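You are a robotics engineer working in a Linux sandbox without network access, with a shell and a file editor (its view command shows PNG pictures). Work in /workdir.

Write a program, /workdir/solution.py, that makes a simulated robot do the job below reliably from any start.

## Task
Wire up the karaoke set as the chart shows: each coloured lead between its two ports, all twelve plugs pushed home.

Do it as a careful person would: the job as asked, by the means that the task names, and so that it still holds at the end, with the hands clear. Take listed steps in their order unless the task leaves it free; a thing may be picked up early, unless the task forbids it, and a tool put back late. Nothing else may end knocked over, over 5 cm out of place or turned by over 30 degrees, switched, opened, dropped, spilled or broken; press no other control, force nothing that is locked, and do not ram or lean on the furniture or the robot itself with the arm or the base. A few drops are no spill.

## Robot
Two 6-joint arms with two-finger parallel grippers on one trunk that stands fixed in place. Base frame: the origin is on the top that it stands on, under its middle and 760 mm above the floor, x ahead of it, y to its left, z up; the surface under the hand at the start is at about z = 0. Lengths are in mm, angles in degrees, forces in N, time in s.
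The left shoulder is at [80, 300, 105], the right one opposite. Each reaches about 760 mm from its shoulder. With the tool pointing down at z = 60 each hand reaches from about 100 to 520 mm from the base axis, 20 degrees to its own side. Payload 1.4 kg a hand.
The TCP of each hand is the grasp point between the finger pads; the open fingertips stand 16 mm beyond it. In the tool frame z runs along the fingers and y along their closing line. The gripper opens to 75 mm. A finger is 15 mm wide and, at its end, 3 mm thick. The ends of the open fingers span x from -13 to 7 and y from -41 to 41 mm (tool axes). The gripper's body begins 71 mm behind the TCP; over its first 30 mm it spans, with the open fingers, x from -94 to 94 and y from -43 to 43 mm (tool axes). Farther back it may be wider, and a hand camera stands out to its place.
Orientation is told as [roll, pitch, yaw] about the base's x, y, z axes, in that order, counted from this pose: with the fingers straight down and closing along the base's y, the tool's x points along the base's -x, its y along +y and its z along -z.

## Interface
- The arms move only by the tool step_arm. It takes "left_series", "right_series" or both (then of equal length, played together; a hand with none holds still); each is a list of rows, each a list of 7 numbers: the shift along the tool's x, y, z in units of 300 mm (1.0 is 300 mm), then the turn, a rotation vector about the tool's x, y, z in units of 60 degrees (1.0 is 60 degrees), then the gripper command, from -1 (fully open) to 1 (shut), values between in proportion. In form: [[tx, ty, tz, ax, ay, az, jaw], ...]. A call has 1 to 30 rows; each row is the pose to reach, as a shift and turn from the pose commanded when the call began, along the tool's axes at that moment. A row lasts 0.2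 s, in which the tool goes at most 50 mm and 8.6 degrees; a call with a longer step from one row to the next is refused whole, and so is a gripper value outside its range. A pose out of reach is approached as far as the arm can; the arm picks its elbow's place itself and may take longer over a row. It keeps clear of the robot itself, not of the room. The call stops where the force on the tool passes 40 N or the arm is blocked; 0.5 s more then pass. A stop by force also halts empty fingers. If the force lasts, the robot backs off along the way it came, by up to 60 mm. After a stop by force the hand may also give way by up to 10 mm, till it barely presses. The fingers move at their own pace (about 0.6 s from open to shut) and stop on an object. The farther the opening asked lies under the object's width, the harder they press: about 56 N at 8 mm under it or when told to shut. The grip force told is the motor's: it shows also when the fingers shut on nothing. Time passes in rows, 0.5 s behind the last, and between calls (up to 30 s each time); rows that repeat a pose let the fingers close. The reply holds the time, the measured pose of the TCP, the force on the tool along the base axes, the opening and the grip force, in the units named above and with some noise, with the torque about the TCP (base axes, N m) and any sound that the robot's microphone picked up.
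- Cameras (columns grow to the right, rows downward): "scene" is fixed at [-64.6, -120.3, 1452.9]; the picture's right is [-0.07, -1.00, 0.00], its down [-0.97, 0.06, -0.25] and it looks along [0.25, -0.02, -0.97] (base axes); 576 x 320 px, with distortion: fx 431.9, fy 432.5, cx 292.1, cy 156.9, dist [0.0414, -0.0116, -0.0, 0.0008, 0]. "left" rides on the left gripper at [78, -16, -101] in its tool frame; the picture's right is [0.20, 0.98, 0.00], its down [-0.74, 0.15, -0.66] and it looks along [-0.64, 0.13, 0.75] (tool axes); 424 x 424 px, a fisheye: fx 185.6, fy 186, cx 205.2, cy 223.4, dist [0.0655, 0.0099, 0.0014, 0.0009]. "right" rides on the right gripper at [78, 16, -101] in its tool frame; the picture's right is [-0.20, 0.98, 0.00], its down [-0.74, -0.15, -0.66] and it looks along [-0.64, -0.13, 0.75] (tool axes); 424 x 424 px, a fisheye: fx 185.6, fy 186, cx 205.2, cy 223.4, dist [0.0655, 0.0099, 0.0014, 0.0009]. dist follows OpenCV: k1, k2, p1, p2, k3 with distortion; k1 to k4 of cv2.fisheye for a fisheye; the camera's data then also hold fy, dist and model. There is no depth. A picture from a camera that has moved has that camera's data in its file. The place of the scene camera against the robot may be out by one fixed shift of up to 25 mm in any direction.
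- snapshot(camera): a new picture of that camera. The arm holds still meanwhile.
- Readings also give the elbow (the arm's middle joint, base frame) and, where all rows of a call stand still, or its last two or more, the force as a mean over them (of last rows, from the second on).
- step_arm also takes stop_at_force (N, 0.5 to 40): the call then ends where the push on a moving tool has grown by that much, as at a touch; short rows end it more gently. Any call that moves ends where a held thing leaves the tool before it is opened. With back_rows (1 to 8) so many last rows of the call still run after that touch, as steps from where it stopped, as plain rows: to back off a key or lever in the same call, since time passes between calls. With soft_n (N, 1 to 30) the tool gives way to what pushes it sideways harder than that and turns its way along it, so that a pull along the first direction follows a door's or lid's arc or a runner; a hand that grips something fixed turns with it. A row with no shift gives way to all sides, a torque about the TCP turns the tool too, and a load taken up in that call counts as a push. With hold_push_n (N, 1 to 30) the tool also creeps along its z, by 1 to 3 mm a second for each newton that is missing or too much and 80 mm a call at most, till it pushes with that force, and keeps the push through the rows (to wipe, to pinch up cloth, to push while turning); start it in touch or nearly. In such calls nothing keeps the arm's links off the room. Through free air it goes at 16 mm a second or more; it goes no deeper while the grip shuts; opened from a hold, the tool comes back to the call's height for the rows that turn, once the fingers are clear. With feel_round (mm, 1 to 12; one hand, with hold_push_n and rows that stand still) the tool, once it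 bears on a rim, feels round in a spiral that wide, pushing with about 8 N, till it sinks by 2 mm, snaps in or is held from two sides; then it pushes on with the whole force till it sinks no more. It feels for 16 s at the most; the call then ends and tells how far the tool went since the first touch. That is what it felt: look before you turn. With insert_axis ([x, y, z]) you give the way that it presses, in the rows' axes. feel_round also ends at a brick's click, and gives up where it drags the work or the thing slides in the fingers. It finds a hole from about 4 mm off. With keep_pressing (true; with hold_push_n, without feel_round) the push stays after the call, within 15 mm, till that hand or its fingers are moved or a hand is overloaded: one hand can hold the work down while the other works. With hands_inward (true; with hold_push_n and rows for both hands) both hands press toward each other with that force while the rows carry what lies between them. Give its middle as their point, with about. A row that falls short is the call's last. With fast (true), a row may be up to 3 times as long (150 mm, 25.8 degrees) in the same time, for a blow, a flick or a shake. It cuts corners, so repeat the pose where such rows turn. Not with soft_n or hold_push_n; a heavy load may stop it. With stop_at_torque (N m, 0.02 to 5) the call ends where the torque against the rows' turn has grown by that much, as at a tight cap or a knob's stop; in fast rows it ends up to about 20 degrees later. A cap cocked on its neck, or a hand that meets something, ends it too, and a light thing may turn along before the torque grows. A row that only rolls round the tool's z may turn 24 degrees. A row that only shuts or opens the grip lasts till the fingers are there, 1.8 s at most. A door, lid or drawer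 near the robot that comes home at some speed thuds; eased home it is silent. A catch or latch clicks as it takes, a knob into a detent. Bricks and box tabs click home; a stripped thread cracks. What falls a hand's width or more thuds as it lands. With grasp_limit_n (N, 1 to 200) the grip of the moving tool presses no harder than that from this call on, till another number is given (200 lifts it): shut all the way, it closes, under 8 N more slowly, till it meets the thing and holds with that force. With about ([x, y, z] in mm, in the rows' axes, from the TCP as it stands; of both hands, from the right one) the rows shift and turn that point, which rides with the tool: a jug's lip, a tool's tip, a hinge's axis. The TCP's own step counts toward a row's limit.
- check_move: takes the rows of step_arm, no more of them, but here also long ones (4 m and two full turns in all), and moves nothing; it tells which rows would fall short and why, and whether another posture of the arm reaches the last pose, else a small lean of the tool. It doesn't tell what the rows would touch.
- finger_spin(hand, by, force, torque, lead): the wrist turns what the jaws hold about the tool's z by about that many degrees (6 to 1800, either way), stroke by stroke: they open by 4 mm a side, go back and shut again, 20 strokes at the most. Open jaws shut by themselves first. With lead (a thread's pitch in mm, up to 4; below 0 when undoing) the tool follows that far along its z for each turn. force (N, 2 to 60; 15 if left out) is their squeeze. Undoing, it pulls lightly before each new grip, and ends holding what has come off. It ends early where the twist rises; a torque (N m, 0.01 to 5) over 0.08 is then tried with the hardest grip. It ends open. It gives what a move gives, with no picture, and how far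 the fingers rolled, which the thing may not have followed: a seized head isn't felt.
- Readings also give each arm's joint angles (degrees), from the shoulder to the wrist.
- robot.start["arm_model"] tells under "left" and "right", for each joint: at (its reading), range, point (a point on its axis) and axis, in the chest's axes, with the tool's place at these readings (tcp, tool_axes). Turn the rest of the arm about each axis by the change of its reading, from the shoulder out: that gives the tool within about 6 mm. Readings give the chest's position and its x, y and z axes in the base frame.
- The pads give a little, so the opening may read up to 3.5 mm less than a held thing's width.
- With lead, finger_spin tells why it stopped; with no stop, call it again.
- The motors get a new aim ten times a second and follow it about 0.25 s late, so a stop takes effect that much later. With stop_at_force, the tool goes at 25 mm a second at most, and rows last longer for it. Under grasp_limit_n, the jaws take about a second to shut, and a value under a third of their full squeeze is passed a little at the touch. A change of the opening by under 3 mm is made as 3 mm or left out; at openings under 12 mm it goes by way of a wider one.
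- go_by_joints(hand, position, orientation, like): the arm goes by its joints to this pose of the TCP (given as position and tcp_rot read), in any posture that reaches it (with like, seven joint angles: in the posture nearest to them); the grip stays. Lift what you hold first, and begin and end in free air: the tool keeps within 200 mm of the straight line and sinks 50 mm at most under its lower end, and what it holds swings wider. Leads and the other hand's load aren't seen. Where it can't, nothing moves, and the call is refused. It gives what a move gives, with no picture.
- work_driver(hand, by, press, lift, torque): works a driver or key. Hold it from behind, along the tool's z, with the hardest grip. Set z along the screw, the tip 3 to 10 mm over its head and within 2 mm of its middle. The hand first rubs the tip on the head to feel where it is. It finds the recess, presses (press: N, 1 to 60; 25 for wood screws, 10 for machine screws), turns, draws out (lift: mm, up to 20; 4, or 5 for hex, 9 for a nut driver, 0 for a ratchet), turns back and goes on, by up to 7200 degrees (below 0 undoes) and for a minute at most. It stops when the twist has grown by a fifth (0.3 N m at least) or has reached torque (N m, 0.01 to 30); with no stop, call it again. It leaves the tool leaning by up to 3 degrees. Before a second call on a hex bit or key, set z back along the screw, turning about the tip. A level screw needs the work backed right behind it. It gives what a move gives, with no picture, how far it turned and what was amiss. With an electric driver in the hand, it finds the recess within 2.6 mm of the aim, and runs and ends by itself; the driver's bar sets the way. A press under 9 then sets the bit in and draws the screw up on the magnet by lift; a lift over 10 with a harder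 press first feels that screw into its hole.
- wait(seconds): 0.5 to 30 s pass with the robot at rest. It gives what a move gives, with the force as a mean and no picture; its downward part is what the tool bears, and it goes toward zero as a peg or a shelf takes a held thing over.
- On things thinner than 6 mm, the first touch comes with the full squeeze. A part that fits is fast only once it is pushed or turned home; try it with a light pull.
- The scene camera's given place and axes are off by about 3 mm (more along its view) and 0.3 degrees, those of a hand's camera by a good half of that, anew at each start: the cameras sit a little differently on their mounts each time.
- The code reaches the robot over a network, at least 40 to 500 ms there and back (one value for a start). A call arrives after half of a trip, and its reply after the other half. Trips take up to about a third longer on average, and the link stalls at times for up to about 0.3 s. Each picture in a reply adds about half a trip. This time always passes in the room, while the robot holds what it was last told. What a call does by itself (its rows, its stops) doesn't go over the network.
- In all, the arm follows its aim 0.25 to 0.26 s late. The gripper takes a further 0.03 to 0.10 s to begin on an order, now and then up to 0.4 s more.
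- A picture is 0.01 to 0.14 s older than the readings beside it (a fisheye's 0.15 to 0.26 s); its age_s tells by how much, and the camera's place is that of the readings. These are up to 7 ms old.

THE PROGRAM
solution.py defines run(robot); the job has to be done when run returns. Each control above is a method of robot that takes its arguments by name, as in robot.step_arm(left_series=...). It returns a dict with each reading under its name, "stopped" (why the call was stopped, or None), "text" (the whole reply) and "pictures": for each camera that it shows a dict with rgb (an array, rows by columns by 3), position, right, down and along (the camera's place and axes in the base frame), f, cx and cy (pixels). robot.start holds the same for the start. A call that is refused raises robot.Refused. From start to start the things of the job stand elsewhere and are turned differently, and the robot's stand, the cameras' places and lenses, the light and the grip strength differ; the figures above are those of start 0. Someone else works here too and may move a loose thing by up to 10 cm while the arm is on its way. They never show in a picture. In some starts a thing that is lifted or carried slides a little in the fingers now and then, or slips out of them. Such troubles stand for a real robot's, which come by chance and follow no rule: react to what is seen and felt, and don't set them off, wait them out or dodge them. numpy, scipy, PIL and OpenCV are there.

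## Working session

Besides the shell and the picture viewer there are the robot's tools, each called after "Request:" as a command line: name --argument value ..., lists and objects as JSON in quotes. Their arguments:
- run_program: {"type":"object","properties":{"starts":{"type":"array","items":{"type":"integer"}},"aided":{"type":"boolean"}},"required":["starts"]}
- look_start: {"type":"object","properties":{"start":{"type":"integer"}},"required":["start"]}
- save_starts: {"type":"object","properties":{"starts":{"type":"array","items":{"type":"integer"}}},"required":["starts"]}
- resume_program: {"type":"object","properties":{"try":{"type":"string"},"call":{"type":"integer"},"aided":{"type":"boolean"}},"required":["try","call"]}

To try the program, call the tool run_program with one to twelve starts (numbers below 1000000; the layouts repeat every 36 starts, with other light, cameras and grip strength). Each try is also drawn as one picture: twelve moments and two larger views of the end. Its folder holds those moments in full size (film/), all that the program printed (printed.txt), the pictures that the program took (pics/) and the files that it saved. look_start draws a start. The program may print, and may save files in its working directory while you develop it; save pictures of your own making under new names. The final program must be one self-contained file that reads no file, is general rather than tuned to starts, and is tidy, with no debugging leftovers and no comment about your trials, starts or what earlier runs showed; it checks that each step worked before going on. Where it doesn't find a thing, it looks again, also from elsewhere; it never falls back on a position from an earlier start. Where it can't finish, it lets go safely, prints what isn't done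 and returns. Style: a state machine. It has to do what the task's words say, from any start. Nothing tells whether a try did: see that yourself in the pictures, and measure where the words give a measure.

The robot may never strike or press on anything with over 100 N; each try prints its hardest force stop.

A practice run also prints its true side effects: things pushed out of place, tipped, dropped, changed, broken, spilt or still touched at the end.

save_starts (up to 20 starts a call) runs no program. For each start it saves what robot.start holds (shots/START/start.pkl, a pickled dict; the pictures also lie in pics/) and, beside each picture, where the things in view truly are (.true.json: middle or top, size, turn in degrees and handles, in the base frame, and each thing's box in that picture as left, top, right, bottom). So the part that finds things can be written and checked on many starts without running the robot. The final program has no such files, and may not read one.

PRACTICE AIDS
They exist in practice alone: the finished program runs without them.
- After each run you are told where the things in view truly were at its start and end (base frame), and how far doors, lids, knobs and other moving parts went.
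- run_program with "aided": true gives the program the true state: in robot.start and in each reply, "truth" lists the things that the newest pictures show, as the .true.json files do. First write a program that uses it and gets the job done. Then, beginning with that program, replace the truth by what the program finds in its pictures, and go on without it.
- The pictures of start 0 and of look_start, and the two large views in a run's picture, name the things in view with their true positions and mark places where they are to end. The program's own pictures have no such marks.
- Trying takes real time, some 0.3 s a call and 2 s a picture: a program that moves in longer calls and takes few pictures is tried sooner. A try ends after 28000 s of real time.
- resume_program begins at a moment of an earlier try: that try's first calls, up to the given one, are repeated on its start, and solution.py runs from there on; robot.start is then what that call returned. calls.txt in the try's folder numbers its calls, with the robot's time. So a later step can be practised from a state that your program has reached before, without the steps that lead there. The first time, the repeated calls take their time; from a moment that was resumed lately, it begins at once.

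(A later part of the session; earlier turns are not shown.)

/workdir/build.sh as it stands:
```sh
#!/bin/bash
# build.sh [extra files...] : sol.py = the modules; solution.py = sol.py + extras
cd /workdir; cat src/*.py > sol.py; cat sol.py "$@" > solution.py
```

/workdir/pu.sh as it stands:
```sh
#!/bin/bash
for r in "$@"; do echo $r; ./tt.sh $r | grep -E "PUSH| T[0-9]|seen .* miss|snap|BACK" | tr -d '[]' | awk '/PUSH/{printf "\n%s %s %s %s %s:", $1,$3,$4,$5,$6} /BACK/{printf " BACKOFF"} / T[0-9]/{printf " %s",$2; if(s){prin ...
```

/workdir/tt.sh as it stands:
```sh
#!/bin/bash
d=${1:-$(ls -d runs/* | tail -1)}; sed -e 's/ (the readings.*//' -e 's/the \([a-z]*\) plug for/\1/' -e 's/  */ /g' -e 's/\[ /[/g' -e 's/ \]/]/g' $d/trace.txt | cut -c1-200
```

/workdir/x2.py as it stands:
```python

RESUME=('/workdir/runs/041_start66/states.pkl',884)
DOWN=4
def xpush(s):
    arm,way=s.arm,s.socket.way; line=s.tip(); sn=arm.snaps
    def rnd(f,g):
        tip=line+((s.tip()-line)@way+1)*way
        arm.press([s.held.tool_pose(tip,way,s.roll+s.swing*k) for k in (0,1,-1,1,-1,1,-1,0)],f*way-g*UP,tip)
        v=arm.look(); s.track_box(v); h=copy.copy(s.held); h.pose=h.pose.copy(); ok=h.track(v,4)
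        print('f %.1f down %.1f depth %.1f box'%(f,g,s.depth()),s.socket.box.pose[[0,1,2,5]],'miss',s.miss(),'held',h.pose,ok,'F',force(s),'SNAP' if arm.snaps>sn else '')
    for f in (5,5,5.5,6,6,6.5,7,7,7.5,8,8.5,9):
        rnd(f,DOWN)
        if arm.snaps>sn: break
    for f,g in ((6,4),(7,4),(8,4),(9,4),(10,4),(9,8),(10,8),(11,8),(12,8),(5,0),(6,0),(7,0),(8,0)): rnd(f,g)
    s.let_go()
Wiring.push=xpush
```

```bash
cd /workdir && ./pu.sh runs/041_start66 | tail -70; sed -n 880,888p runs/041_start66/calls.txt
```

```text
runs/041_start66

105 yellow MIXER MIC 1: T6.0=15.1(362) T6.0=20.4(362) T6.0=24.1(362) T6.0=27.6(362) SNAP T6.0=31 T6.0
149 blue MIXER OUT L: T6.0=19.1(361) T6.0=25.3(361) SNAP T6.0=31.6 T6.0
218 red MIXER MUSIC R: T6.0=8.2(363) T6.0=10.0(363) T6.0=11.7(364) SNAP T6.0=13.2 T6.0
262 green MIXER MIC 2: T6.0=15.9(361) T6.0=22.6(361) T6.0=26.9(361) SNAP T6.0=31.7 T6.0
331 orange MIXER OUT R: T6.0=12.8(362) T6.0=19.5(362) T6.0=23.3(362) T6.0=27.0(362) T6.0=31.1(362) SNAP T6.0=33.6 T6.0
377 purple MIXER MUSIC L: T6.0=-1.0(363) T6.0=-1.0(363) T6.0=-1.2(363) BACKOFF T0.0=-11.1(362)=-11.2(362)
395 purple MIXER MUSIC L: T6.0=7.3(363) T6.0=8.5(363) T6.0=10.6(363) SNAP T6.0=12.5 T6.0
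442 green MICS B left: T6.0=20.2(349) T6.0=24.5(351) T6.0=28.0(352) T6.0=31.5(353) SNAP T6.0=35.9 T6.0
513 yellow MICS A left: T6.0=15.2(352) T6.0=19.5(353) T6.0=22.3(354) T6.0=24.1(354) T6.0=25.5(355) T5.0=26.9(355) T5.0=28.7(355) SNAP T5.0=30.3 T5.0
754 blue LEFT IN left: T6.0=16.2(442) T6.0=21.7(441) T6.0=26.6(441) SNAP T6.0=30.1 T6.0
825 purple MUSIC L right: T6.0=-2.5(573) T6.0=-1.9(574) T6.0=-1.4(576) BACKOFF T0.0=-9.0(575)=-8.8(575)
843 purple MUSIC L right: T5.0=5.5(576) T5.0=7.0(576) T5.0=7.2(576) T5.0=7.3(576) T5.0=7.2(576)
884 purple MUSIC L right: T5.0=10.6(576) T5.0=10.5(576) T5.0=10.5(576) T5.0=10.4(576)
907 purple MUSIC L right: T5.0=9.5(576) T5.0=9.3(576) T5.0=9.3(576) T5.0=9.4(576)
930 purple MUSIC L right: T5.0=9.7(576) T5.0=9.6(576) T5.0=9.6(576) T5.0=9.6(576)
954 purple MUSIC L right: T5.0=9.7(576) T5.0=9.3(576) T5.0=9.4(576) T5.0=9.0(576)
977 purple MUSIC L right: T5.0=9.4(576) T5.0=9.1(576) T5.0=9.1(576) T5.0=9.1(576)
1000 purple MUSIC L right: T5.0=10.3(576) T5.0=10.5(576) T5.0=10.4(576) T5.0=10.1(576)
1023 purple MUSIC L right: T5.0=10.1(575) T5.0=10.2(575) T5.0=9.9(575) T5.0=9.9(575)
1065 red MUSIC R right: T5.0=8.3(576) T5.0=9.3(576) T5.0=10.8(576) SNAP T5.0=12.4 T5.0
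1109 orange RIGHT IN right: T6.0=18.3(446) T6.0=21.8(446) T6.0=25.0(446) T6.0=27.6(446) SNAP T6.0=30.4 T6.0
880 1514.8 s step_arm
881 1515.0 s snapshot
882 1519.4 s step_arm
883 1520.7 s step_arm
884 1521.0 s snapshot
885 1527.6 s step_arm
886 1527.8 s snapshot
887 1534.5 s step_arm
888 1534.8 s snapshot
```

Request:
resume_program --try "041_start66" --call 884

```text
start 66: the program crashed; ended at 1527 s after 2 calls; force stops 0; side effects: kk purple lead b is still touched; picture: runs/042_start66/film.png
truly, at the start (base frame, mm): blue lead middle [153.0, 86.0, 3.0]; blue plug middle [276.0, -124.0, 8.0], turned -85.0 degrees; blue plug middle [235.0, 314.0, 8.0], turned -85.0 degrees; yellow lead middle [202.0, 103.0, 3.0]; yellow plug middle [290.0, -75.0, 8.0], turned -90.0 degrees; yellow plug middle [290.0, 280.0, 8.0], turned -90.0 degrees; green lead middle [210.0, 109.0, 3.0]; green plug middle [288.0, -24.0, 8.0], turned -88.0 degrees; green plug middle [280.0, 246.0, 8.0], turned -88.0 degrees; purple lead middle [216.0, -405.0, 2.0]; purple plug middle [282.0, -270.0, 6.0], turned -90.0 degrees; purple plug middle [282.0, -540.0, 6.0], turned -90.0 degrees; red lead middle [158.0, -391.0, 3.0]; red plug middle [253.0, -225.0, 6.0], turned -97.0 degrees; red plug middle [232.0, -573.0, 6.0], turned -95.0 degrees; orange lead middle [165.0, -378.0, 3.0]
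truly, at the end (base frame, mm): blue lead middle [247.0, 95.0, 11.0]; blue plug middle [352.0, -50.0, 30.0], turned -90.0 degrees; blue plug middle [431.0, 236.0, 30.0], turned -91.0 degrees; yellow lead middle [222.0, 12.0, 11.0]; yellow plug middle [352.0, -90.0, 30.0], turned -90.0 degrees; yellow plug middle [346.0, 104.0, 30.0], turned -90.0 degrees; green lead middle [245.0, -45.0, 18.0]; green plug middle [352.0, -130.0, 30.0], turned -90.0 degrees; green plug middle [346.0, 44.0, 30.0], turned -91.0 degrees; purple lead middle [375.0, -260.0, 29.0]; purple plug middle [344.0, -170.0, 30.0], turned -90.0 degrees; purple plug middle [544.0, -293.0, 29.0], turned -70.0 degrees; red lead middle [233.0, -378.0, 8.0]; red plug middle [344.0, -210.0, 30.0], turned -90.0 degrees; red plug middle [307.0, -543.0, 6.0], turned -87.0 degrees; orange lead middle [194.0, -405.0, 7.0]
Traceback (most recent call last):
  File "solution.py", line 1879, in run
    JOB[0]=job; job.run()
                ~~~~~~~^^
  File "solution.py", line 1219, in run
    state = state()
  File "solution.py", line 1895, in xpush
    rnd(f,DOWN)
    ~~~^^^^^^^^
  File "solution.py", line 1892, in rnd
    v=arm.look(); s.track_box(v); h=copy.copy(s.held); h.pose=h.pose.copy(); ok=h.track(v,4)
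                  ~~~~~~~~~~~^^^
  File "solution.py", line 1817, in g
    if after: after(s,o,*a,**k)
              ~~~~~^^^^^^^^^^^^
  File "solution.py", line 1859, in <lambda>
    wrap(Wiring,'track_box',None,lambda s,o,*a,**k:(setattr(s,'_tb',o),s.held and STATES[-1][2] in('push','back_off','recover') and tr('       seen %.1f miss %.1f'%(s.depth(),np.linalg.norm(s.miss())),s.socket.box.pose[[0,1,5]],o)))
                                                                                  ~~~~~~^^^^
IndexError: list index out of range
```

```bash
cd /workdir && sed -i "s/s.held and STATES\[-1\]\[2\] in/s.held and STATES and STATES[-1][2] in/" dev.py && ./build.sh dev.py x2.py
```

```text
(no output)
```

Request:
resume_program --try "041_start66" --call 884

```text
start 66: the program ran to its end; ended at 1669 s after 53 calls; force stops 0; side effects: none; picture: runs/043_start66/film.png
truly, at the start (base frame, mm): blue lead middle [153.0, 86.0, 3.0]; blue plug middle [276.0, -124.0, 8.0], turned -85.0 degrees; blue plug middle [235.0, 314.0, 8.0], turned -85.0 degrees; yellow lead middle [202.0, 103.0, 3.0]; yellow plug middle [290.0, -75.0, 8.0], turned -90.0 degrees; yellow plug middle [290.0, 280.0, 8.0], turned -90.0 degrees; green lead middle [210.0, 109.0, 3.0]; green plug middle [288.0, -24.0, 8.0], turned -88.0 degrees; green plug middle [280.0, 246.0, 8.0], turned -88.0 degrees; purple lead middle [216.0, -405.0, 2.0]; purple plug middle [282.0, -270.0, 6.0], turned -90.0 degrees; purple plug middle [282.0, -540.0, 6.0], turned -90.0 degrees; red lead middle [158.0, -391.0, 3.0]; red plug middle [253.0, -225.0, 6.0], turned -97.0 degrees; red plug middle [232.0, -573.0, 6.0], turned -95.0 degrees; orange lead middle [165.0, -378.0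, 3.0]
truly, at the end (base frame, mm): blue lead middle [247.0, 95.0, 11.0]; blue plug middle [352.0, -50.0, 30.0], turned -90.0 degrees; blue plug middle [431.0, 236.0, 30.0], turned -91.0 degrees; yellow lead middle [222.0, 12.0, 11.0]; yellow plug middle [352.0, -90.0, 30.0], turned -90.0 degrees; yellow plug middle [346.0, 104.0, 30.0], turned -90.0 degrees; green lead middle [245.0, -45.0, 18.0]; green plug middle [352.0, -130.0, 30.0], turned -90.0 degrees; green plug middle [346.0, 44.0, 30.0], turned -91.0 degrees; purple lead middle [383.0, -260.0, 30.0]; purple plug middle [344.0, -170.0, 30.0], turned -89.0 degrees; purple plug middle [556.0, -287.0, 29.0], turned -72.0 degrees; red lead middle [233.0, -378.0, 8.0]; red plug middle [344.0, -210.0, 30.0], turned -90.0 degrees; red plug middle [307.0, -543.0, 6.0], turned -87.0 degrees; orange lead middle [194.0, -405.0, 7.0]
1.   -0. ] True F [-8.6 -1.7  3.2] 
f 7.5 down 4.0 depth 10.0 box [ 579.9 -313.7   26.4   20.4] miss [ 0.6 -1.5  0.2] held [ 17.9   2.2 -11.5  -0.8  -0. ] True F [-8.9 -0.9  3.4] 
f 8.0 down 4.0 depth 10.0 box [ 580.8 -313.5   26.7   20.4] miss [ 0.6 -1.7  0.6] held [ 17.9   2.1 -11.   -0.8  -0. ] True F [-10.1  -0.1   2.4] 
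f 8.5 down 4.0 depth 10.1 box [ 581.5 -313.1   26.4   20.3] miss [ 0.5 -1.5 -0.1] held [ 17.9   2.4 -11.4  -0.7   0. ] True F [-9.  -1.3  4.2] 
f 9.0 down 4.0 depth 10.6 box [ 582.3 -312.8   26.6   20.2] miss [ 0.6 -1.7  0.3] held [ 17.9   2.4 -11.3  -0.9   0. ] True F [-10.4  -0.9   3.5] 
f 6.0 down 4.0 depth 10.2 box [ 582.5 -313.1   26.1   20. ] miss [ 0.7 -2.   0.5] held [ 17.9   2.2 -11.4  -0.9  -0. ] True F [-8.1 -1.2  3.4] 
f 7.0 down 4.0 depth 10.4 box [ 583.  -313.    26.1   20. ] miss [ 0.7 -1.8  0. ] held [ 17.9   2.4 -11.2  -1.    0. ] True F [-8.4  0.1  2. ] 
f 8.0 down 4.0 depth 10.6 box [ 583.5 -312.5   26.7   20.1] miss [ 0.7 -1.9  0.9] held [ 17.9   2.6 -10.7  -0.7   0. ] True F [-8.7 -1.4  2.3] 
f 9.0 down 4.0 depth 11.1 box [ 584.2 -312.3   26.7   19.9] miss [ 0.7 -2.   0.4] held [ 17.9   2.3 -11.4  -0.7   0. ] True F [-7.2 -1.2  2.8] 
f 10.0 down 4.0 depth 11.5 box [ 585.4 -312.    26.9   19.9] miss [ 0.8 -2.3  0.4] held [ 17.9   2.  -10.9  -0.8   0. ] True F [-9.6 -0.9  2.1] 
f 9.0 down 8.0 depth 11.6 box [ 584.9 -312.1   25.7   19.9] miss [ 0.8 -2.3  1.4] held [ 17.9   2.3 -11.   -0.4  -0. ] True F [-9.2 -1.2  7.3] 
f 10.0 down 8.0 depth 12.1 box [ 584.8 -311.9   25.6   19.8] miss [ 0.8 -2.2  1.1] held [ 17.9   2.3 -10.9  -0.7  -0. ] True F [-9.4 -1.4  6.9] 
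f 11.0 down 8.0 depth 12.1 box [ 585.2 -311.9   25.5   19.8] miss [ 0.8 -2.2  0.9] held [ 17.9   2.3 -11.3  -0.5   0. ] True F [-10.3  -1.9   7.7] 
f 12.0 down 8.0 depth 12.3 box [ 585.5 -311.9   25.9   19.8] miss [ 0.8 -2.2  1.1] held [ 17.9   2.2 -10.7  -0.5  -0. ] True F [-11.5  -2.2   6.7] 
f 5.0 down 0.0 depth 11.9 box [ 585.8 -311.8   27.1   19.9] miss [ 0.8 -2.2  0.1] held [ 17.9   2.3 -11.   -0.7  -0. ] True F [-7.3 -0.8 -0.5] 
f 6.0 down 0.0 depth 11.9 box [ 585.8 -311.6   27.2   19.7] miss [ 0.8 -2.2  0. ] held [ 17.9   2.2 -10.9  -0.8   0. ] True F [-6.1 -1.5 -0.1] 
f 7.0 down 0.0 depth 12.3 box [ 586.3 -311.4   27.8   19.6] miss [ 0.8 -2.2  0.7] held [ 17.9   2.1 -10.2  -0.9   0. ] True F [-8.5 -1.2 -1.2] 
f 8.0 down 0.0 depth 12.5 box [ 588.  -309.7   27.8   19.4] miss [ 0.7 -2.   0.2] held [ 17.9   2.4 -11.   -1.1   0. ] True F [-8.5  0.  -2.2]
```

```bash
cd /workdir; cat runs/043_start66/printed.txt; cat runs/043_start66/trace.txt | head -80; ./tt.sh runs/041_start66 | sed -n '/^ *79[0-9]/,/^ *90[0-9]/p' | head -120
```

```text
f 5.0 down 4.0 depth 10.1 box [ 575.5 -315.3   26.1   20.8] miss [ 0.5 -1.3 -1. ] held [ 17.9   2.3 -11.9  -1.2   0. ] True F [-6.1 -0.3  3.2] 
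f 5.0 down 4.0 depth 10.0 box [ 575.5 -315.    26.3   20.9] miss [ 0.4 -1.1 -0.5] held [ 17.9   2.5 -11.5  -1.2   0. ] True F [-7.2 -0.2  3.3] 
f 5.5 down 4.0 depth 9.7 box [ 576.  -314.6   26.3   21. ] miss [ 0.4 -1.  -0.3] held [ 17.9   2.6 -11.8  -0.8   0. ] True F [-7.6 -1.3  4.3] 
f 6.0 down 4.0 depth 9.7 box [ 576.7 -314.9   26.5   21. ] miss [ 0.5 -1.3 -0.2] held [ 17.9   2.3 -11.5  -0.9   0. ] True F [-7.  -0.9  3.4] 
f 6.0 down 4.0 depth 9.3 box [ 577.6 -314.6   26.5   21. ] miss [ 0.6 -1.4 -0. ] held [ 17.9   2.3 -11.1  -1.    0. ] True F [-7.4 -0.7  3.3] 
f 6.5 down 4.0 depth 9.3 box [ 578.  -314.3   26.5   20.7] miss [ 0.5 -1.2  0. ] held [ 17.9   2.7 -11.5  -0.8   0. ] True F [-8.2 -0.4  3.2] 
f 7.0 down 4.0 depth 9.5 box [ 578.9 -314.3   26.8   20.5] miss [ 0.6 -1.7  0.3] held [ 17.9   2.1 -11.1  -0.9   0. ] True F [-7.5 -0.7  2. ] 
f 7.0 down 4.0 depth 9.5 box [ 579.4 -313.7   26.5   20.5] miss [ 0.5 -1.4  0.3] held [ 17.9   2.4 -11.3  -1.   -0. ] True F [-8.6 -1.7  3.2] 
f 7.5 down 4.0 depth 10.0 box [ 579.9 -313.7   26.4   20.4] miss [ 0.6 -1.5  0.2] held [ 17.9   2.2 -11.5  -0.8  -0. ] True F [-8.9 -0.9  3.4] 
f 8.0 down 4.0 depth 10.0 box [ 580.8 -313.5   26.7   20.4] miss [ 0.6 -1.7  0.6] held [ 17.9   2.1 -11.   -0.8  -0. ] True F [-10.1  -0.1   2.4] 
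f 8.5 down 4.0 depth 10.1 box [ 581.5 -313.1   26.4   20.3] miss [ 0.5 -1.5 -0.1] held [ 17.9   2.4 -11.4  -0.7   0. ] True F [-9.  -1.3  4.2] 
f 9.0 down 4.0 depth 10.6 box [ 582.3 -312.8   26.6   20.2] miss [ 0.6 -1.7  0.3] held [ 17.9   2.4 -11.3  -0.9   0. ] True F [-10.4  -0.9   3.5] 
f 6.0 down 4.0 depth 10.2 box [ 582.5 -313.1   26.1   20. ] miss [ 0.7 -2.   0.5] held [ 17.9   2.2 -11.4  -0.9  -0. ] True F [-8.1 -1.2  3.4] 
f 7.0 down 4.0 depth 10.4 box [ 583.  -313.    26.1   20. ] miss [ 0.7 -1.8  0. ] held [ 17.9   2.4 -11.2  -1.    0. ] True F [-8.4  0.1  2. ] 
f 8.0 down 4.0 depth 10.6 box [ 583.5 -312.5   26.7   20.1] miss [ 0.7 -1.9  0.9] held [ 17.9   2.6 -10.7  -0.7   0. ] True F [-8.7 -1.4  2.3] 
f 9.0 down 4.0 depth 11.1 box [ 584.2 -312.3   26.7   19.9] miss [ 0.7 -2.   0.4] held [ 17.9   2.3 -11.4  -0.7   0. ] True F [-7.2 -1.2  2.8] 
f 10.0 down 4.0 depth 11.5 box [ 585.4 -312.    26.9   19.9] miss [ 0.8 -2.3  0.4] held [ 17.9   2.  -10.9  -0.8   0. ] True F [-9.6 -0.9  2.1] 
f 9.0 down 8.0 depth 11.6 box [ 584.9 -312.1   25.7   19.9] miss [ 0.8 -2.3  1.4] held [ 17.9   2.3 -11.   -0.4  -0. ] True F [-9.2 -1.2  7.3] 
f 10.0 down 8.0 depth 12.1 box [ 584.8 -311.9   25.6   19.8] miss [ 0.8 -2.2  1.1] held [ 17.9   2.3 -10.9  -0.7  -0. ] True F [-9.4 -1.4  6.9] 
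f 11.0 down 8.0 depth 12.1 box [ 585.2 -311.9   25.5   19.8] miss [ 0.8 -2.2  0.9] held [ 17.9   2.3 -11.3  -0.5   0. ] True F [-10.3  -1.9   7.7] 
f 12.0 down 8.0 depth 12.3 box [ 585.5 -311.9   25.9   19.8] miss [ 0.8 -2.2  1.1] held [ 17.9   2.2 -10.7  -0.5  -0. ] True F [-11.5  -2.2   6.7] 
f 5.0 down 0.0 depth 11.9 box [ 585.8 -311.8   27.1   19.9] miss [ 0.8 -2.2  0.1] held [ 17.9   2.3 -11.   -0.7  -0. ] True F [-7.3 -0.8 -0.5] 
f 6.0 down 0.0 depth 11.9 box [ 585.8 -311.6   27.2   19.7] miss [ 0.8 -2.2  0. ] held [ 17.9   2.2 -10.9  -0.8   0. ] True F [-6.1 -1.5 -0.1] 
f 7.0 down 0.0 depth 12.3 box [ 586.3 -311.4   27.8   19.6] miss [ 0.8 -2.2  0.7] held [ 17.9   2.1 -10.2  -0.9   0. ] True F [-8.5 -1.2 -1.2] 
f 8.0 down 0.0 depth 12.5 box [ 588.  -309.7   27.8   19.4] miss [ 0.7 -2.   0.2] held [ 17.9   2.4 -11.   -1.1   0. ] True F [-8.5  0.  -2.2] 
 885      T6.4 > -10.8 side -2.1 up -0.1 f [-6. -0.  3.]
 887      T6.4 > -10.0 side -1.5 up -0.7 f [-7. -0.  3.]
 889      T6.8 > -10.3 side -1.3 up -0.3 f [-8. -1.  4.]
 891      T7.2 > -10.3 side -0.9 up -0.5 f [-7. -1.  3.]
 893      T7.2 > -10.2 side -1.5 up -0.0 f [-7. -1.  3.]
 895      T7.6 > -10.1 side -1.4 up 0.0 f [-8. -0.  3.]
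 897      T8.1 > -10.3 side -1.4 up -0.0 f [-8. -1.  2.]
 899      T8.1 > -10.2 side -1.8 up 0.5 f [-9. -2.  3.]
 901      T8.5 > -10.5 side -1.5 up 0.3 f [-9. -1.  3.]
 903      T8.9 > -11.0 side -1.7 up 0.3 f [-10.  -0.   2.]
 905      T9.4 > -11.0 side -1.6 up 0.2 f [-9. -1.  4.]
 907      T9.8 > -11.4 side -1.9 up 0.1 f [-10.  -1.   4.]
 909      T7.2 > -10.4 side -1.7 up 1.0 f [-8. -1.  3.]
 911      T8.1 > -10.9 side -1.8 up -0.0 f [-8.  0.  2.]
 913      T8.9 > -11.2 side -2.3 up 0.3 f [-9. -1.  2.]
 915      T9.8 > -11.8 side -2.0 up 0.4 f [-7. -1.  3.]
 917      T10.8 > -12.7 side -2.4 up 0.3 f [-10.  -1.   2.]
 919      T12.0 > -11.1 side -2.5 up 2.6 f [-9. -1.  7.]
 921      T12.8 > -12.1 side -2.6 up 1.2 f [-9. -1.  7.]
 923      T13.6 > -12.4 side -2.2 up 1.0 f [-10.  -2.   8.]
 925      T14.4 > -12.6 side -2.3 up 0.7 f [-12.  -2.   7.]
 927      T5.0 > -12.3 side -2.3 up -1.1 f [-7. -1. -0.]
 929      T6.0 > -12.0 side -2.5 up -0.1 f [-6. -2. -0.]
 931      T7.0 > -12.8 side -2.4 up 0.1 f [-8. -1. -1.]
 933      T8.0 > -14.8 side -3.0 up 0.2 f [-8.  0. -2.]
 937 real time 371
 790 LAY_DOWN red MUSIC R right
 796 LOCATE purple MUSIC L right
 800 PICK purple MUSIC L right tilt 46 15 15 8.0 [279.6 -472.1 5.5 -1.2 -36.4] spot None
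 807 hold [14.4 2.1 -8.4 -2.3 0.] 10.6 f [-0. 1. 2.]
 808 CARRY purple MUSIC L right
 814 gap 14.1 side 6.6 up -22.4 box [570.8 -319. 27.4 21.4] held [2.8 -9.3 -2.6 -0.] f [-1. -0. 2.]
 814 ENTER purple MUSIC L right
 816 gap 6.3 side -0.4 up 2.3 box [571.7 -320.6 26.2 22.1] held [2.9 -9.1 -2.7 -0.] f [3. -1. -1.]
 818 gap 4.7 side -0.1 up -2.0 box [571.6 -320.3 26.2 22.3] held [2.9 -9.1 -2.5 -0.] f [1. 0. 0.]
 820 gap 3.3 side -0.1 up 1.9 box [571.6 -320.1 26.4 22.4] held [2.7 -9. -2.6 -0.] f [-2. -1. -2.]
 822 gap 3.4 side -1.8 up 5.9 box [571.7 -319.6 26.4 22.7] held [2.8 -8.8 -2.6 -0.] f [-1. -0. -1.]
 823 P2.0 > 2.5 side -1.6 up 4.9 f [-3. -1. -0.]
 824 gap 2.8 side -1.3 up 5.3 box [571.9 -319. 26.7 23.1] held [3. -8.9 -2.8 -0.] f [-3. -1. -0.]
 825 P3.5 > 2.5 side -1.3 up 4.6 f [-4. -2. -1.]
 825 PUSH purple MUSIC L right
 826 T6.0 > 0.8 side -2.1 up 3.9 f [-8. -1. -1.]
 827 seen -2.5 miss 4.5 [573.1 -317.7 23.] True
 828 T6.0 > 0.1 side -2.1 up 3.7 f [-9. -1. -1.]
 829 seen -1.9 miss 4.3 [574.4 -316.6 22.8] True
 830 T6.0 > -0.4 side -2.2 up 3.5 f [-9. -1. 0.]
 831 seen -1.4 miss 4.2 [575.7 -315.5 22.4] True
 831 BACK_OFF purple MUSIC L right
 832 T0.0 > 10.4 side -1.7 up -1.9 f [-2. 2. -0.]
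 833 seen -9.0 miss 4.7 [575. -318.2 21.9] True
 834 seen -8.8 miss 4.9 [574.8 -318.4 21.9] True
 834 gap 8.8 side -4.0 up -2.9 box [574.8 -318.4 26.4 21.9] held [3.1 -9. -2.7 -0.] f [-2. 2. -0.]
 834 ENTER purple MUSIC L right
 836 gap 3.6 side 2.6 up -3.2 box [575.5 -317. 26.3 21.5] held [3.3 -8.4 -3. -0.] f [0. -0. -1.]
 838 gap 3.0 side -0.3 up -1.1 box [575.6 -316.7 26.2 21.2] held [2.6 -9.2 -2.6 -0.] f [0. -0. -0.]
 840 gap -0.2 side -1.2 up -1.3 box [575.6 -315.8 26.6 21.] held [2.8 -9.3 -2.6 -0.] f [-2. 0. 1.]
 841 P2.0 > -1.4 side -1.6 up -1.2 f [-3. -1. 0.]
 842 gap -1.1 side -1.4 up -1.4 box [575.7 -315.3 26.6 21.] held [3.1 -9.1 -2.7 0.] f [-3. -1. 0.]
 843 P3.5 > -1.8 side -1.6 up -1.5 f [-4. -2. 2.]
 843 PUSH purple MUSIC L right
 844 T5.0 > -5.9 side -1.4 up -1.9 f [-6. -0. -1.]
 845 seen 5.5 miss 1.9 [576.1 -315.1 21.] True
 846 T5.0 > -7.0 side -1.9 up -1.5 f [-8. -0. 0.]
 847 seen 7.0 miss 2.1 [575.9 -314.6 20.9] True
 848 T5.0 > -7.3 side -1.2 up -1.5 f [-8. -1. -1.]
 849 seen 7.2 miss 2.1 [576.1 -315. 20.9] True
 850 T5.0 > -7.4 side -1.7 up -1.3 f [-8. -1. 2.]
 851 seen 7.3 miss 2.0 [576.1 -314.8 20.9] True
 852 T5.0 > -7.3 side -1.5 up -1.4 f [-8. -1. 0.]
 853 seen 7.2 miss 2.0 [576.2 -314.7 20.9] True
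 856 VERIFY purple MUSIC L right
 860 measure L True 4.3 seen 4.3 sharp 0.16 False [573.3 -313.8 20.5]
 860 REGRIP purple MUSIC L right
 867 hold [16.7 3.1 -9.9 -1.6 0.] 10.6 f [-0. -1. -0.]
 869 TROUBLE purple MUSIC L and its port are not both in sight
 869 RECOVER purple MUSIC L right
 872 VERIFY purple MUSIC L right
 876 measure L True 3.5 seen 3.5 sharp 0.18 False [573.1 -313.7 20.5]
 876 REGRIP purple MUSIC L right
 883 hold [17.9 3.1 -11.1 -1.8 0.] 10.6 f [0. 0. 0.]
 884 gap -10.3 side -0.6 up -0.9 box [575.1 -316.2 27. 20.7] held [2.9 -11.1 -1.5 0.] f [0. 0. 0.]
 884 PUSH purple MUSIC L right
 885 T5.0 > -11.6 side -1.9 up -1.8 f [-8. -1. -0.]
 886 seen 10.6 miss 1.7 [575.8 -315. 20.8] True
 887 T5.0 > -10.7 side -1.1 up -1.3 f [-7. 0. -0.]
 888 seen 10.5 miss 1.6 [575.9 -314.9 20.9] True
 889 T5.0 > -10.6 side -1.5 up -0.9 f [-7. -1. 0.]
 890 seen 10.5 miss 1.7 [575.9 -314.7 21.] True
 891 T5.0 > -10.4 side -1.1 up -1.2 f [-8. -0. -0.]
 892 seen 10.4 miss 2.0 [576.1 -315. 20.9] True
 895 VERIFY purple MUSIC L right
 899 measure L True 4.7 seen 4.7 sharp 0.16 False [573.2 -313.8 20.6]
 899 REGRIP purple MUSIC L right
 906 hold [17.4 2.9 -11. -1.8 0.] 10.6 f [-0. 0. 0.]
```

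```bash
cd /workdir && ls runs/041_start66 runs/043_start66 runs/043_start66/pics | head -70; cat t37.py; cat t21.py | head -40; ./tt.sh runs/041_start66 | grep -n "measure" | tail -24
```

```text
runs/041_start66:
calls.txt
film
film.png
log.pkl
pics
printed.txt
solution.py
states.pkl
trace.txt

runs/043_start66:
calls.txt
film
film.png
log.pkl
pics
printed.txt
solution.py
states.pkl
trace.txt

runs/043_start66/pics:
1000_right.json
1000_right.png
949_right.json
949_right.png
951_right.json
951_right.png
953_right.json
953_right.png
955_right.json
955_right.png
957_right.json
957_right.png
959_right.json
959_right.png
961_right.json
961_right.png
963_right.json
963_right.png
965_right.json
965_right.png
967_right.json
967_right.png
969_right.json
969_right.png
971_right.json
971_right.png
973_right.json
973_right.png
975_right.json
975_right.png
978_right.json
978_right.png
980_right.json
980_right.png
982_right.json
982_right.png
984_right.json
984_right.png
986_right.json
986_right.png
988_right.json
988_right.png
990_right.json
990_right.png
992_right.json
992_right.png
994_right.json
from rv import *
import sys
R=Run(sys.argv[1]); ims=[]
for c in map(int,sys.argv[2:]):
    v=R.view(c); im=canvas(v,1.5)[::-1,::-1].copy(); cv2.putText(im,str(v.call),(4,16),0,.55,(0,255,255),1); ims.append(im)
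cv2.imwrite('v/a.png',mont(ims,2))
from rv import *
import sys
R=Run(sys.argv[1]); ims=[]
for c in map(int,sys.argv[2:]):
    j=R.state(c,after=False); 
    if j.held is None: j=R.state(c,after=True)
    v=R.view(c,j); h=j.held; S=4; im=canvas(v,S)
    w=copy.copy(v); w.shift(np.zeros(3),HAND_FRAME)
    a,o,t=h._outline(w,h.pose); dots(im,w.project(h.middle+a[:,None]*h.axis+o),S)
    ims.append(crop(im,w,h.middle,S,210)); g=copy.copy(h); print(v.call,h.pose,g.track(v,6),g.pose,j.arm.opening)
cv2.imwrite('v/a.png',mont(ims,3))
280: 536 measure A True 0.0 seen -1.2 sharp 0.15 True [354.7 72.8 0.]
281: 536 measure B True 0.0 seen -0.9 sharp 0.14 True [354.7 72.8 0.]
310: 769 measure IN True 0.0 seen -0.6 sharp 0.13 True [438.3 236.5 -1.]
359: 860 measure L True 4.3 seen 4.3 sharp 0.16 False [573.3 -313.8 20.5]
365: 876 measure L True 3.5 seen 3.5 sharp 0.18 False [573.1 -313.7 20.5]
379: 899 measure L True 4.7 seen 4.7 sharp 0.16 False [573.2 -313.8 20.6]
393: 922 measure L True 4.4 seen 4.4 sharp 0.17 False [573.3 -313.7 20.6]
407: 945 measure L True 4.8 seen 4.8 sharp 0.18 False [573.3 -313.7 20.6]
421: 969 measure L True 4.9 seen 4.9 sharp 0.18 False [573.4 -313.8 20.5]
435: 992 measure L True 3.8 seen 3.8 sharp 0.16 False [573.3 -313.5 20.4]
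449:1015 measure L True 4.6 seen 4.6 sharp 0.16 False [573.2 -313.3 20.4]
463:1038 measure L True 3.5 seen 3.5 sharp 0.17 False [573.3 -313.2 20.3]
487:1080 measure R True 0.0 seen -0.2 sharp 0.16 True [573.2 -313.3 19.8]
514:1126 measure IN True 0.0 seen -0.3 sharp 0.19 True [443.4 -530.2 -1.2]
516:1130 measure OUT L True 0.0 seen -0.6 sharp 0.26 True [360.5 -149.7 0.2]
517:1130 measure MIC 1 True 0.0 seen 0.3 sharp 0.14 True [360.5 -149.7 0.2]
519:1136 measure IN True 0.0 seen 0.3 sharp 0.14 True [438.2 234.6 -1.5]
521:1140 measure A True 0.0 seen -1.1 sharp 0.15 True [354.1 71.3 -0.4]
522:1140 measure B True 0.0 seen -0.8 sharp 0.14 True [354.1 71.3 -0.4]
524:1146 measure MIC 2 True 0.0 seen -0.3 sharp 0.17 True [360.7 -149.1 0.3]
525:1146 measure MUSIC L True 0.0 seen -1.9 sharp 0.23 True [360.7 -149.1 0.3]
527:1150 measure MUSIC R True 0.0 seen 0.3 sharp 0.18 True [361.5 -151.3 0.1]
528:1150 measure OUT R True 0.0 seen 0.2 sharp 0.14 True [361.5 -151.3 0.1]
530:1154 measure R True 0.0 seen 0.3 sharp 0.18 True [573. -315.4 19.4]
```

View /workdir/runs/043_start66/film.png

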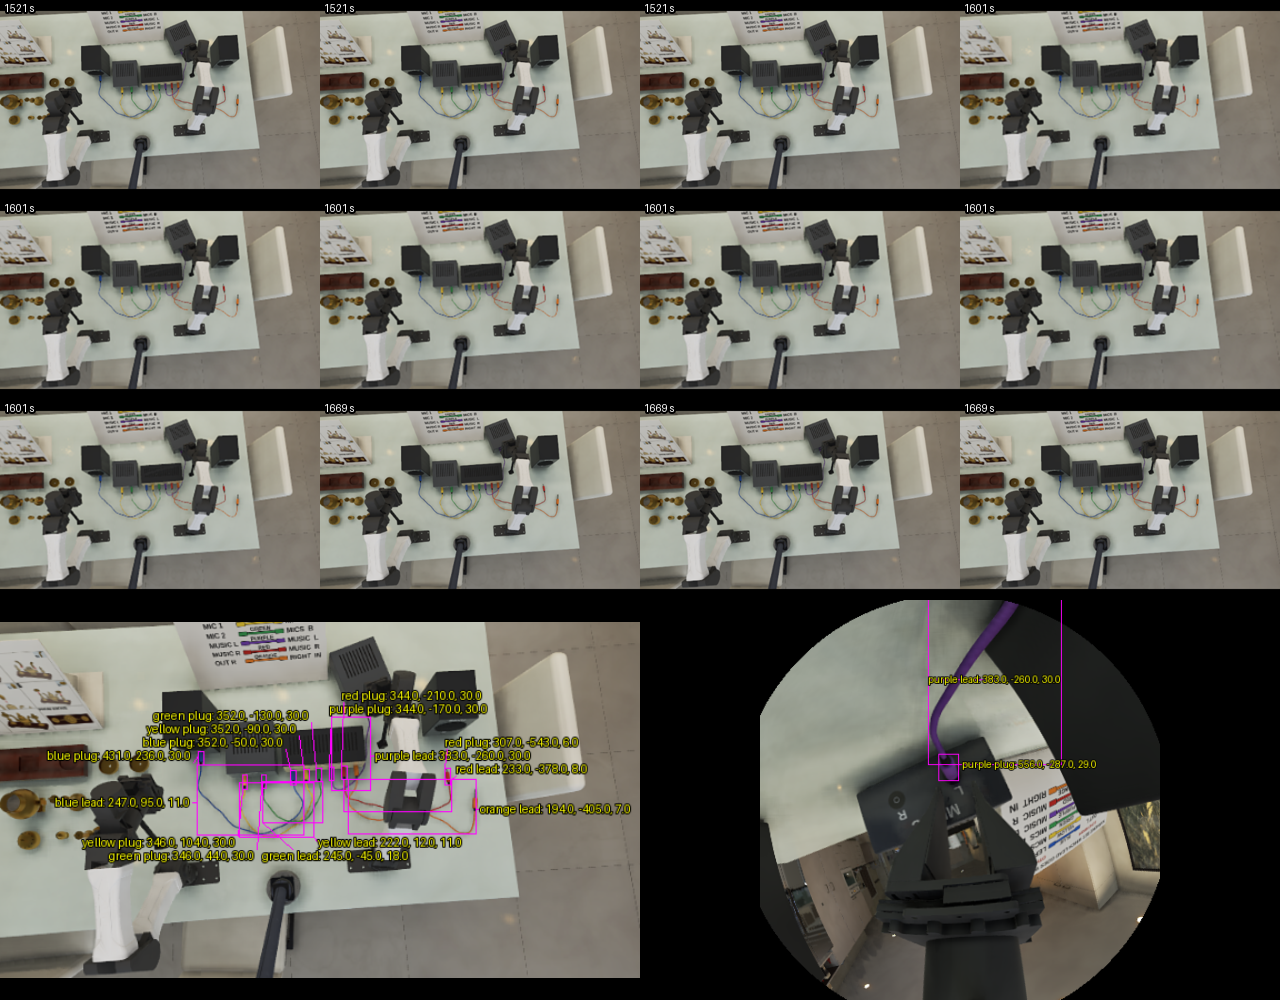

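```bash
cd /workdir && python t37.py 041_start66 860 899 1080 1154 && cp v/a.png v/b.png && python t21.py 041_start66 845 853 886 892 1066 1070
```

```text
845 [14.4  3.1 -9.1 -2.7  0. ] True [14.4  3.1 -8.7 -2.5  0. ] 10.6
853 [14.4  3.1 -9.1 -2.7  0. ] True [14.4  2.8 -9.1 -2.5  0. ] 10.6
886 [ 17.9   2.9 -11.1  -1.5   0. ] True [ 17.9   2.4 -11.5  -1.4   0. ] 10.6
892 [ 17.9   2.9 -11.1  -1.5   0. ] True [ 17.9   2.4 -11.7  -1.3   0. ] 10.6
1064 [16.8  2.2 -9.8 -2.5  0. ] True [16.8  2.3 -9.9 -2.2  0. ] 10.2
1069 [16.8  2.2 -9.8 -2.5  0. ] True [16.8  2.5 -9.5 -2.3  0. ] 10.6
```

View /workdir/v/b.png

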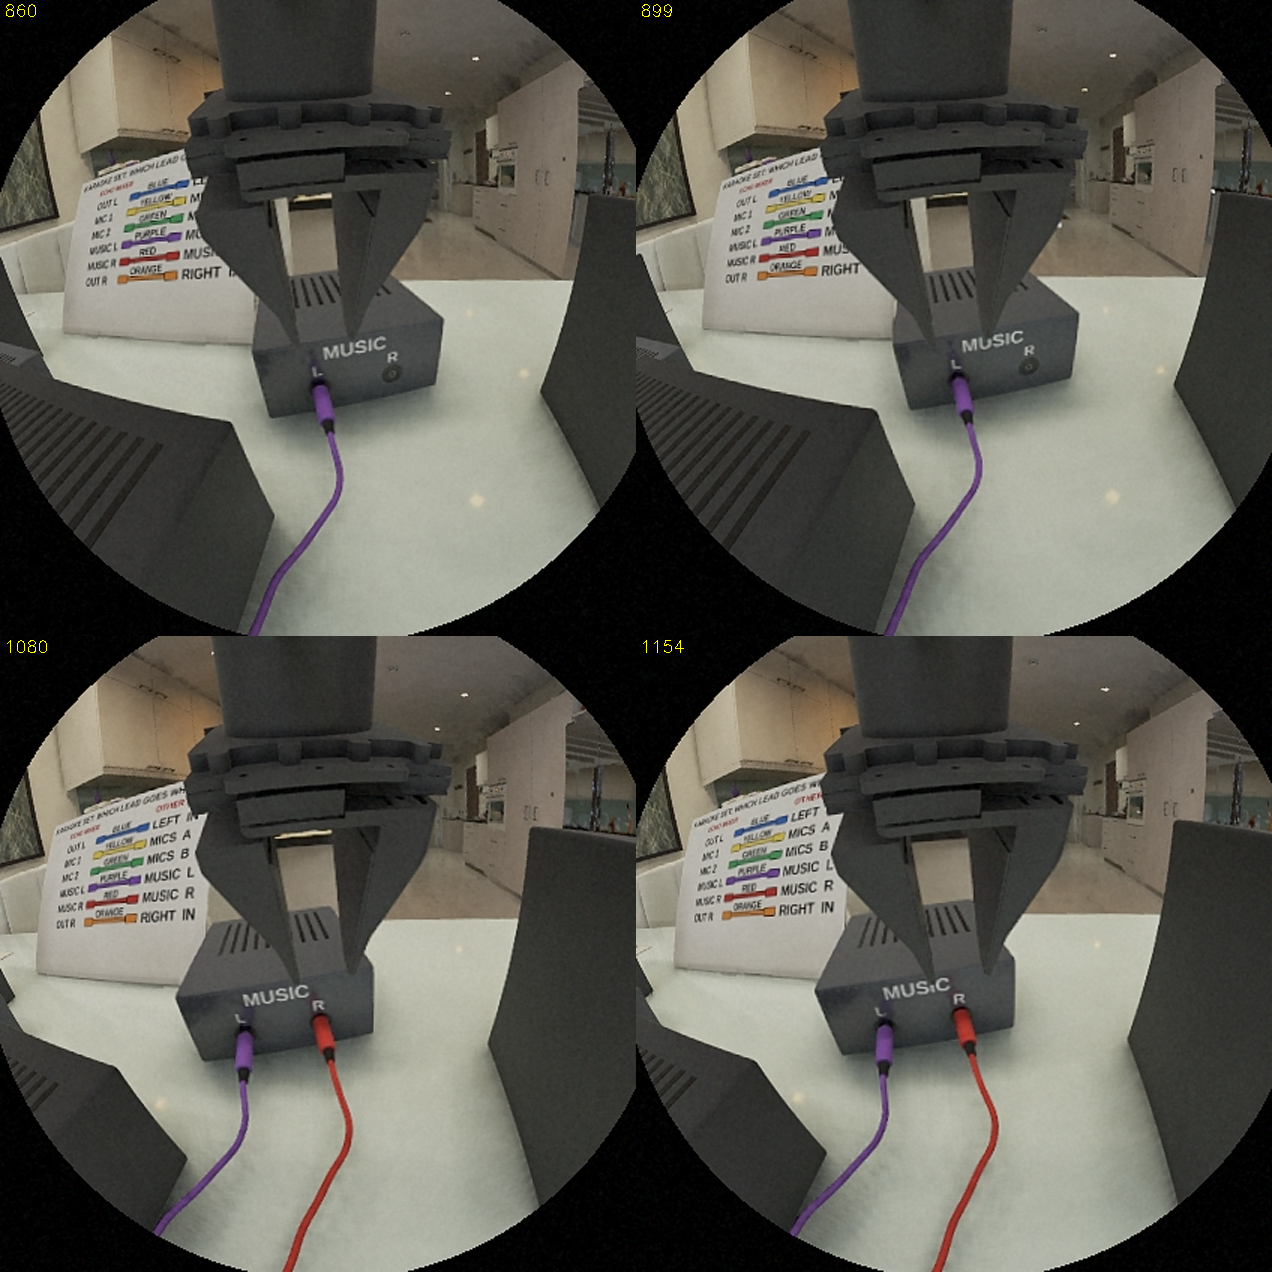

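```bash
cd /workdir && ./pu.sh runs/03[5-9]* runs/040* runs/041_start{52,62,94} 2>/dev/null | grep -E "runs/|purple|red" | cut -c1-260; ./tt.sh runs/041_start66 | sed -n '/^1045/,/^1081/p' | head -50
```

```text
runs/035_start0
309 purple MUSIC L right: gap gap
328 purple MUSIC L right: SNAP gap=0
372 red MUSIC R right: gap gap gap SNAP gap=0
472 red MIXER MUSIC R: gap gap SNAP gap=0
821 purple MIXER MUSIC L: gap gap SNAP gap=0
runs/035_start18
290 purple MUSIC L right: gap SNAP gap=0
360 red MUSIC R right: gap gap SNAP gap=0
436 red MIXER MUSIC R: gap gap SNAP gap=0
730 purple MIXER MUSIC L: gap gap gap SNAP gap=0
runs/036_start10
246 red MIXER MUSIC R: T6.0 T6.0 T6.0 SNAP T6.0=16.9
285 purple MIXER MUSIC L: T6.0 T6.0 SNAP T6.0=17.1
462 purple MUSIC L right: T6.0 T6.0 T6.0 T7.5 SNAP T7.5=20.7
550 red MUSIC R right: T6.0 T6.0 SNAP T6.0=13.9
runs/036_start18
217 red MIXER MUSIC R: T6.0 SNAP T6.0=13.2
399 purple MUSIC L right: T6.0 SNAP T6.0=13.3
runs/037_start18
runs/037_start29
runs/038_start18
253 red MIXER MUSIC R: T6.0=7.4(362) SNAP T6.0=10.9
293 purple MIXER MUSIC L: T6.0=9.5(362) T6.0=10.6(362) T7.5=12.9(363) SNAP T7.5=14.7
489 purple MUSIC L right: T6.0=8.3(462) SNAP T6.0=11.6
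582 red MUSIC R right: T6.0=8.0(462) T6.0=9.4(463) SNAP T7.5=11.9
runs/038_start29
649 red MIXER MUSIC R: T6.0=2.7(348) T6.0=3.0(348) T6.0=3.0(348) BACKOFF T0.0=-13.1(347)=-13.1(347)
667 red MIXER MUSIC R: T6.0=3.3(348) T6.0=3.2(348) T6.0=3.3(348) BACKOFF T0.0=-13.2(347)=-13.3(347)
685 red MIXER MUSIC R: T6.0=3.3(348) T6.0=3.2(348) T6.0=3.0(348) BACKOFF T0.0=-13.3(347)=-13.2(347)
703 red MIXER MUSIC R: T6.0=3.1(348) T6.0=3.4(348) T6.0=3.1(348) BACKOFF T0.0=-13.1(347)
1062 purple MIXER MUSIC L: T6.0=15.9(349) T6.0=16.2(349) T7.5=16.6(348) T9.0=16.4(349) T10.0=15.9(349)
1238 purple MUSIC L right: T6.0=14.5(554) T6.0=22.6(557) SNAP T6.0=28
1353 red MUSIC R right: T6.0=7.1(569) T6.0=7.6(572) T7.5=12.0(575) T7.5=14.7(581)
1376 red MUSIC R right: SNAP T6.0=14.2
2703 red MIXER MUSIC R: T6.0=10.4(350) SNAP T6.0=13.1
runs/039_start43
128 red MIXER MUSIC R: T6.0=10.6(350) T6.0=13.4(350) SNAP T6.0=15.4
167 purple MIXER MUSIC L: T6.0=11.3(350) T6.0=13.0(350) SNAP T6.0=15.4
681 red MUSIC R right: T6.0=11.5(520) T6.0=12.9(520) T6.0=14.7(520) SNAP T6.0=16.8
runs/039_start65
417 red MIXER MUSIC R: T6.0=10.5(352) T6.0=11.4(353) SNAP T7.0=14.9
458 purple MIXER MUSIC L: T6.0=12.0(353) SNAP T6.0=15.6
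498 purple MUSIC L right: T6.0=9.4(567) SNAP T6.0=12.6
535 red MUSIC R right: T6.0=10.7(566) SNAP T6.0=13.3
runs/040_start37
333 red MIXER MUSIC R: T6.0=11.0(358) SNAP T6.0=15.1 T6.0
373 purple MIXER MUSIC L: T6.0=12.5(357) T6.0=14.8(358) SNAP T6.0=16.3 T6.0
459 purple MUSIC L right: T6.0=10.5(512) T6.0=12.8(512) SNAP T6.0=15.3 T6.0
553 red MUSIC R right: T6.0=10.7(513) SNAP T6.0=13.2 T6.0
runs/040_start39
360 red MIXER MUSIC R: T6.0=10.1(360) SNAP T6.0=13.5 T6.0
398 purple MIXER MUSIC L: T6.0=10.8(359) SNAP T6.0=15.1 T6.0
443 purple MUSIC L right: T6.0=10.1(544) T6.0=11.2(544) T7.0=13.3(545) SNAP T7.0=15.5 T6.0
536 red MUSIC R right: T6.0=8.7(545) T6.0=10.4(545) SNAP T6.0=12.8 T6.0
runs/040_start58
109 red MIXER MUSIC R: T6.0=7.3(368) T6.0=9.6(368) SNAP T6.0=11.7 T6.0
223 purple MIXER MUSIC L: T6.0=9.4(366) T6.0=10.8(366) T6.0=13.0(366) SNAP T6.0=15.3 T6.0
1004 red MUSIC R right: T6.0=9.7(562) SNAP T6.0=13.1 T6.0
runs/040_start79
168 red MIXER MUSIC R: T6.0=11.0(346) SNAP T6.0=15.7 T6.0
206 purple MIXER MUSIC L: T6.0=10.2(346) T6.0=11.7(346) SNAP T6.0=14.1 T6.0
610 purple MUSIC L right: T6.0=13.0(544) T6.0=14.9(545) SNAP T6.0=17.3 T6.0
702 red MUSIC R right: SNAP T6.0=13.9 T6.0
runs/041_start52
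100 red MIXER MUSIC R: T6.0=8.0(361) T6.0=10.0(361) SNAP T6.0=12.4 T6.0
209 purple MIXER MUSIC L: T6.0=11.6(360) SNAP T6.0=15.4 T6.0
575 purple MUSIC L right: T6.0=11.8(447) SNAP T6.0=15.3 T6.0
688 red MUSIC R right: T6.0=6.3(450) T6.0=8.6(450) SNAP T6.0=10.8 T6.0
runs/041_start62
214 red MIXER MUSIC R: T6.0=9.9(358) T6.0=12.7(359) T6.0=13.7(360) SNAP T7.0=16 T6.0
258 purple MIXER MUSIC L: T6.0=13.1(360) SNAP T6.0=15.4 T6.0
482 purple MUSIC L right: T6.0=11.6(524) T6.0=13.1(525) SNAP T6.0=15.1 T6.0
573 red MUSIC R right: T6.0=11.7(524) SNAP T6.0=15 T6.0
runs/041_start94
129 red MIXER MUSIC R: T6.0=8.3(361) T6.0=10.8(362) SNAP T6.0=13.2 T6.0
243 purple MIXER MUSIC L: T6.0=7.7(361) T6.0=9.1(361) T6.0=9.9(361) T7.0=11.8(361) SNAP T7.0=14 T6.0
476 purple MUSIC L right: T6.0=11.1(547) T6.0=12.8(548) SNAP T6.0=15.2 T6.0
516 red MUSIC R right: T6.0=11.3(548) T6.0=12.0(549) SNAP T7.0=15 T6.0
```

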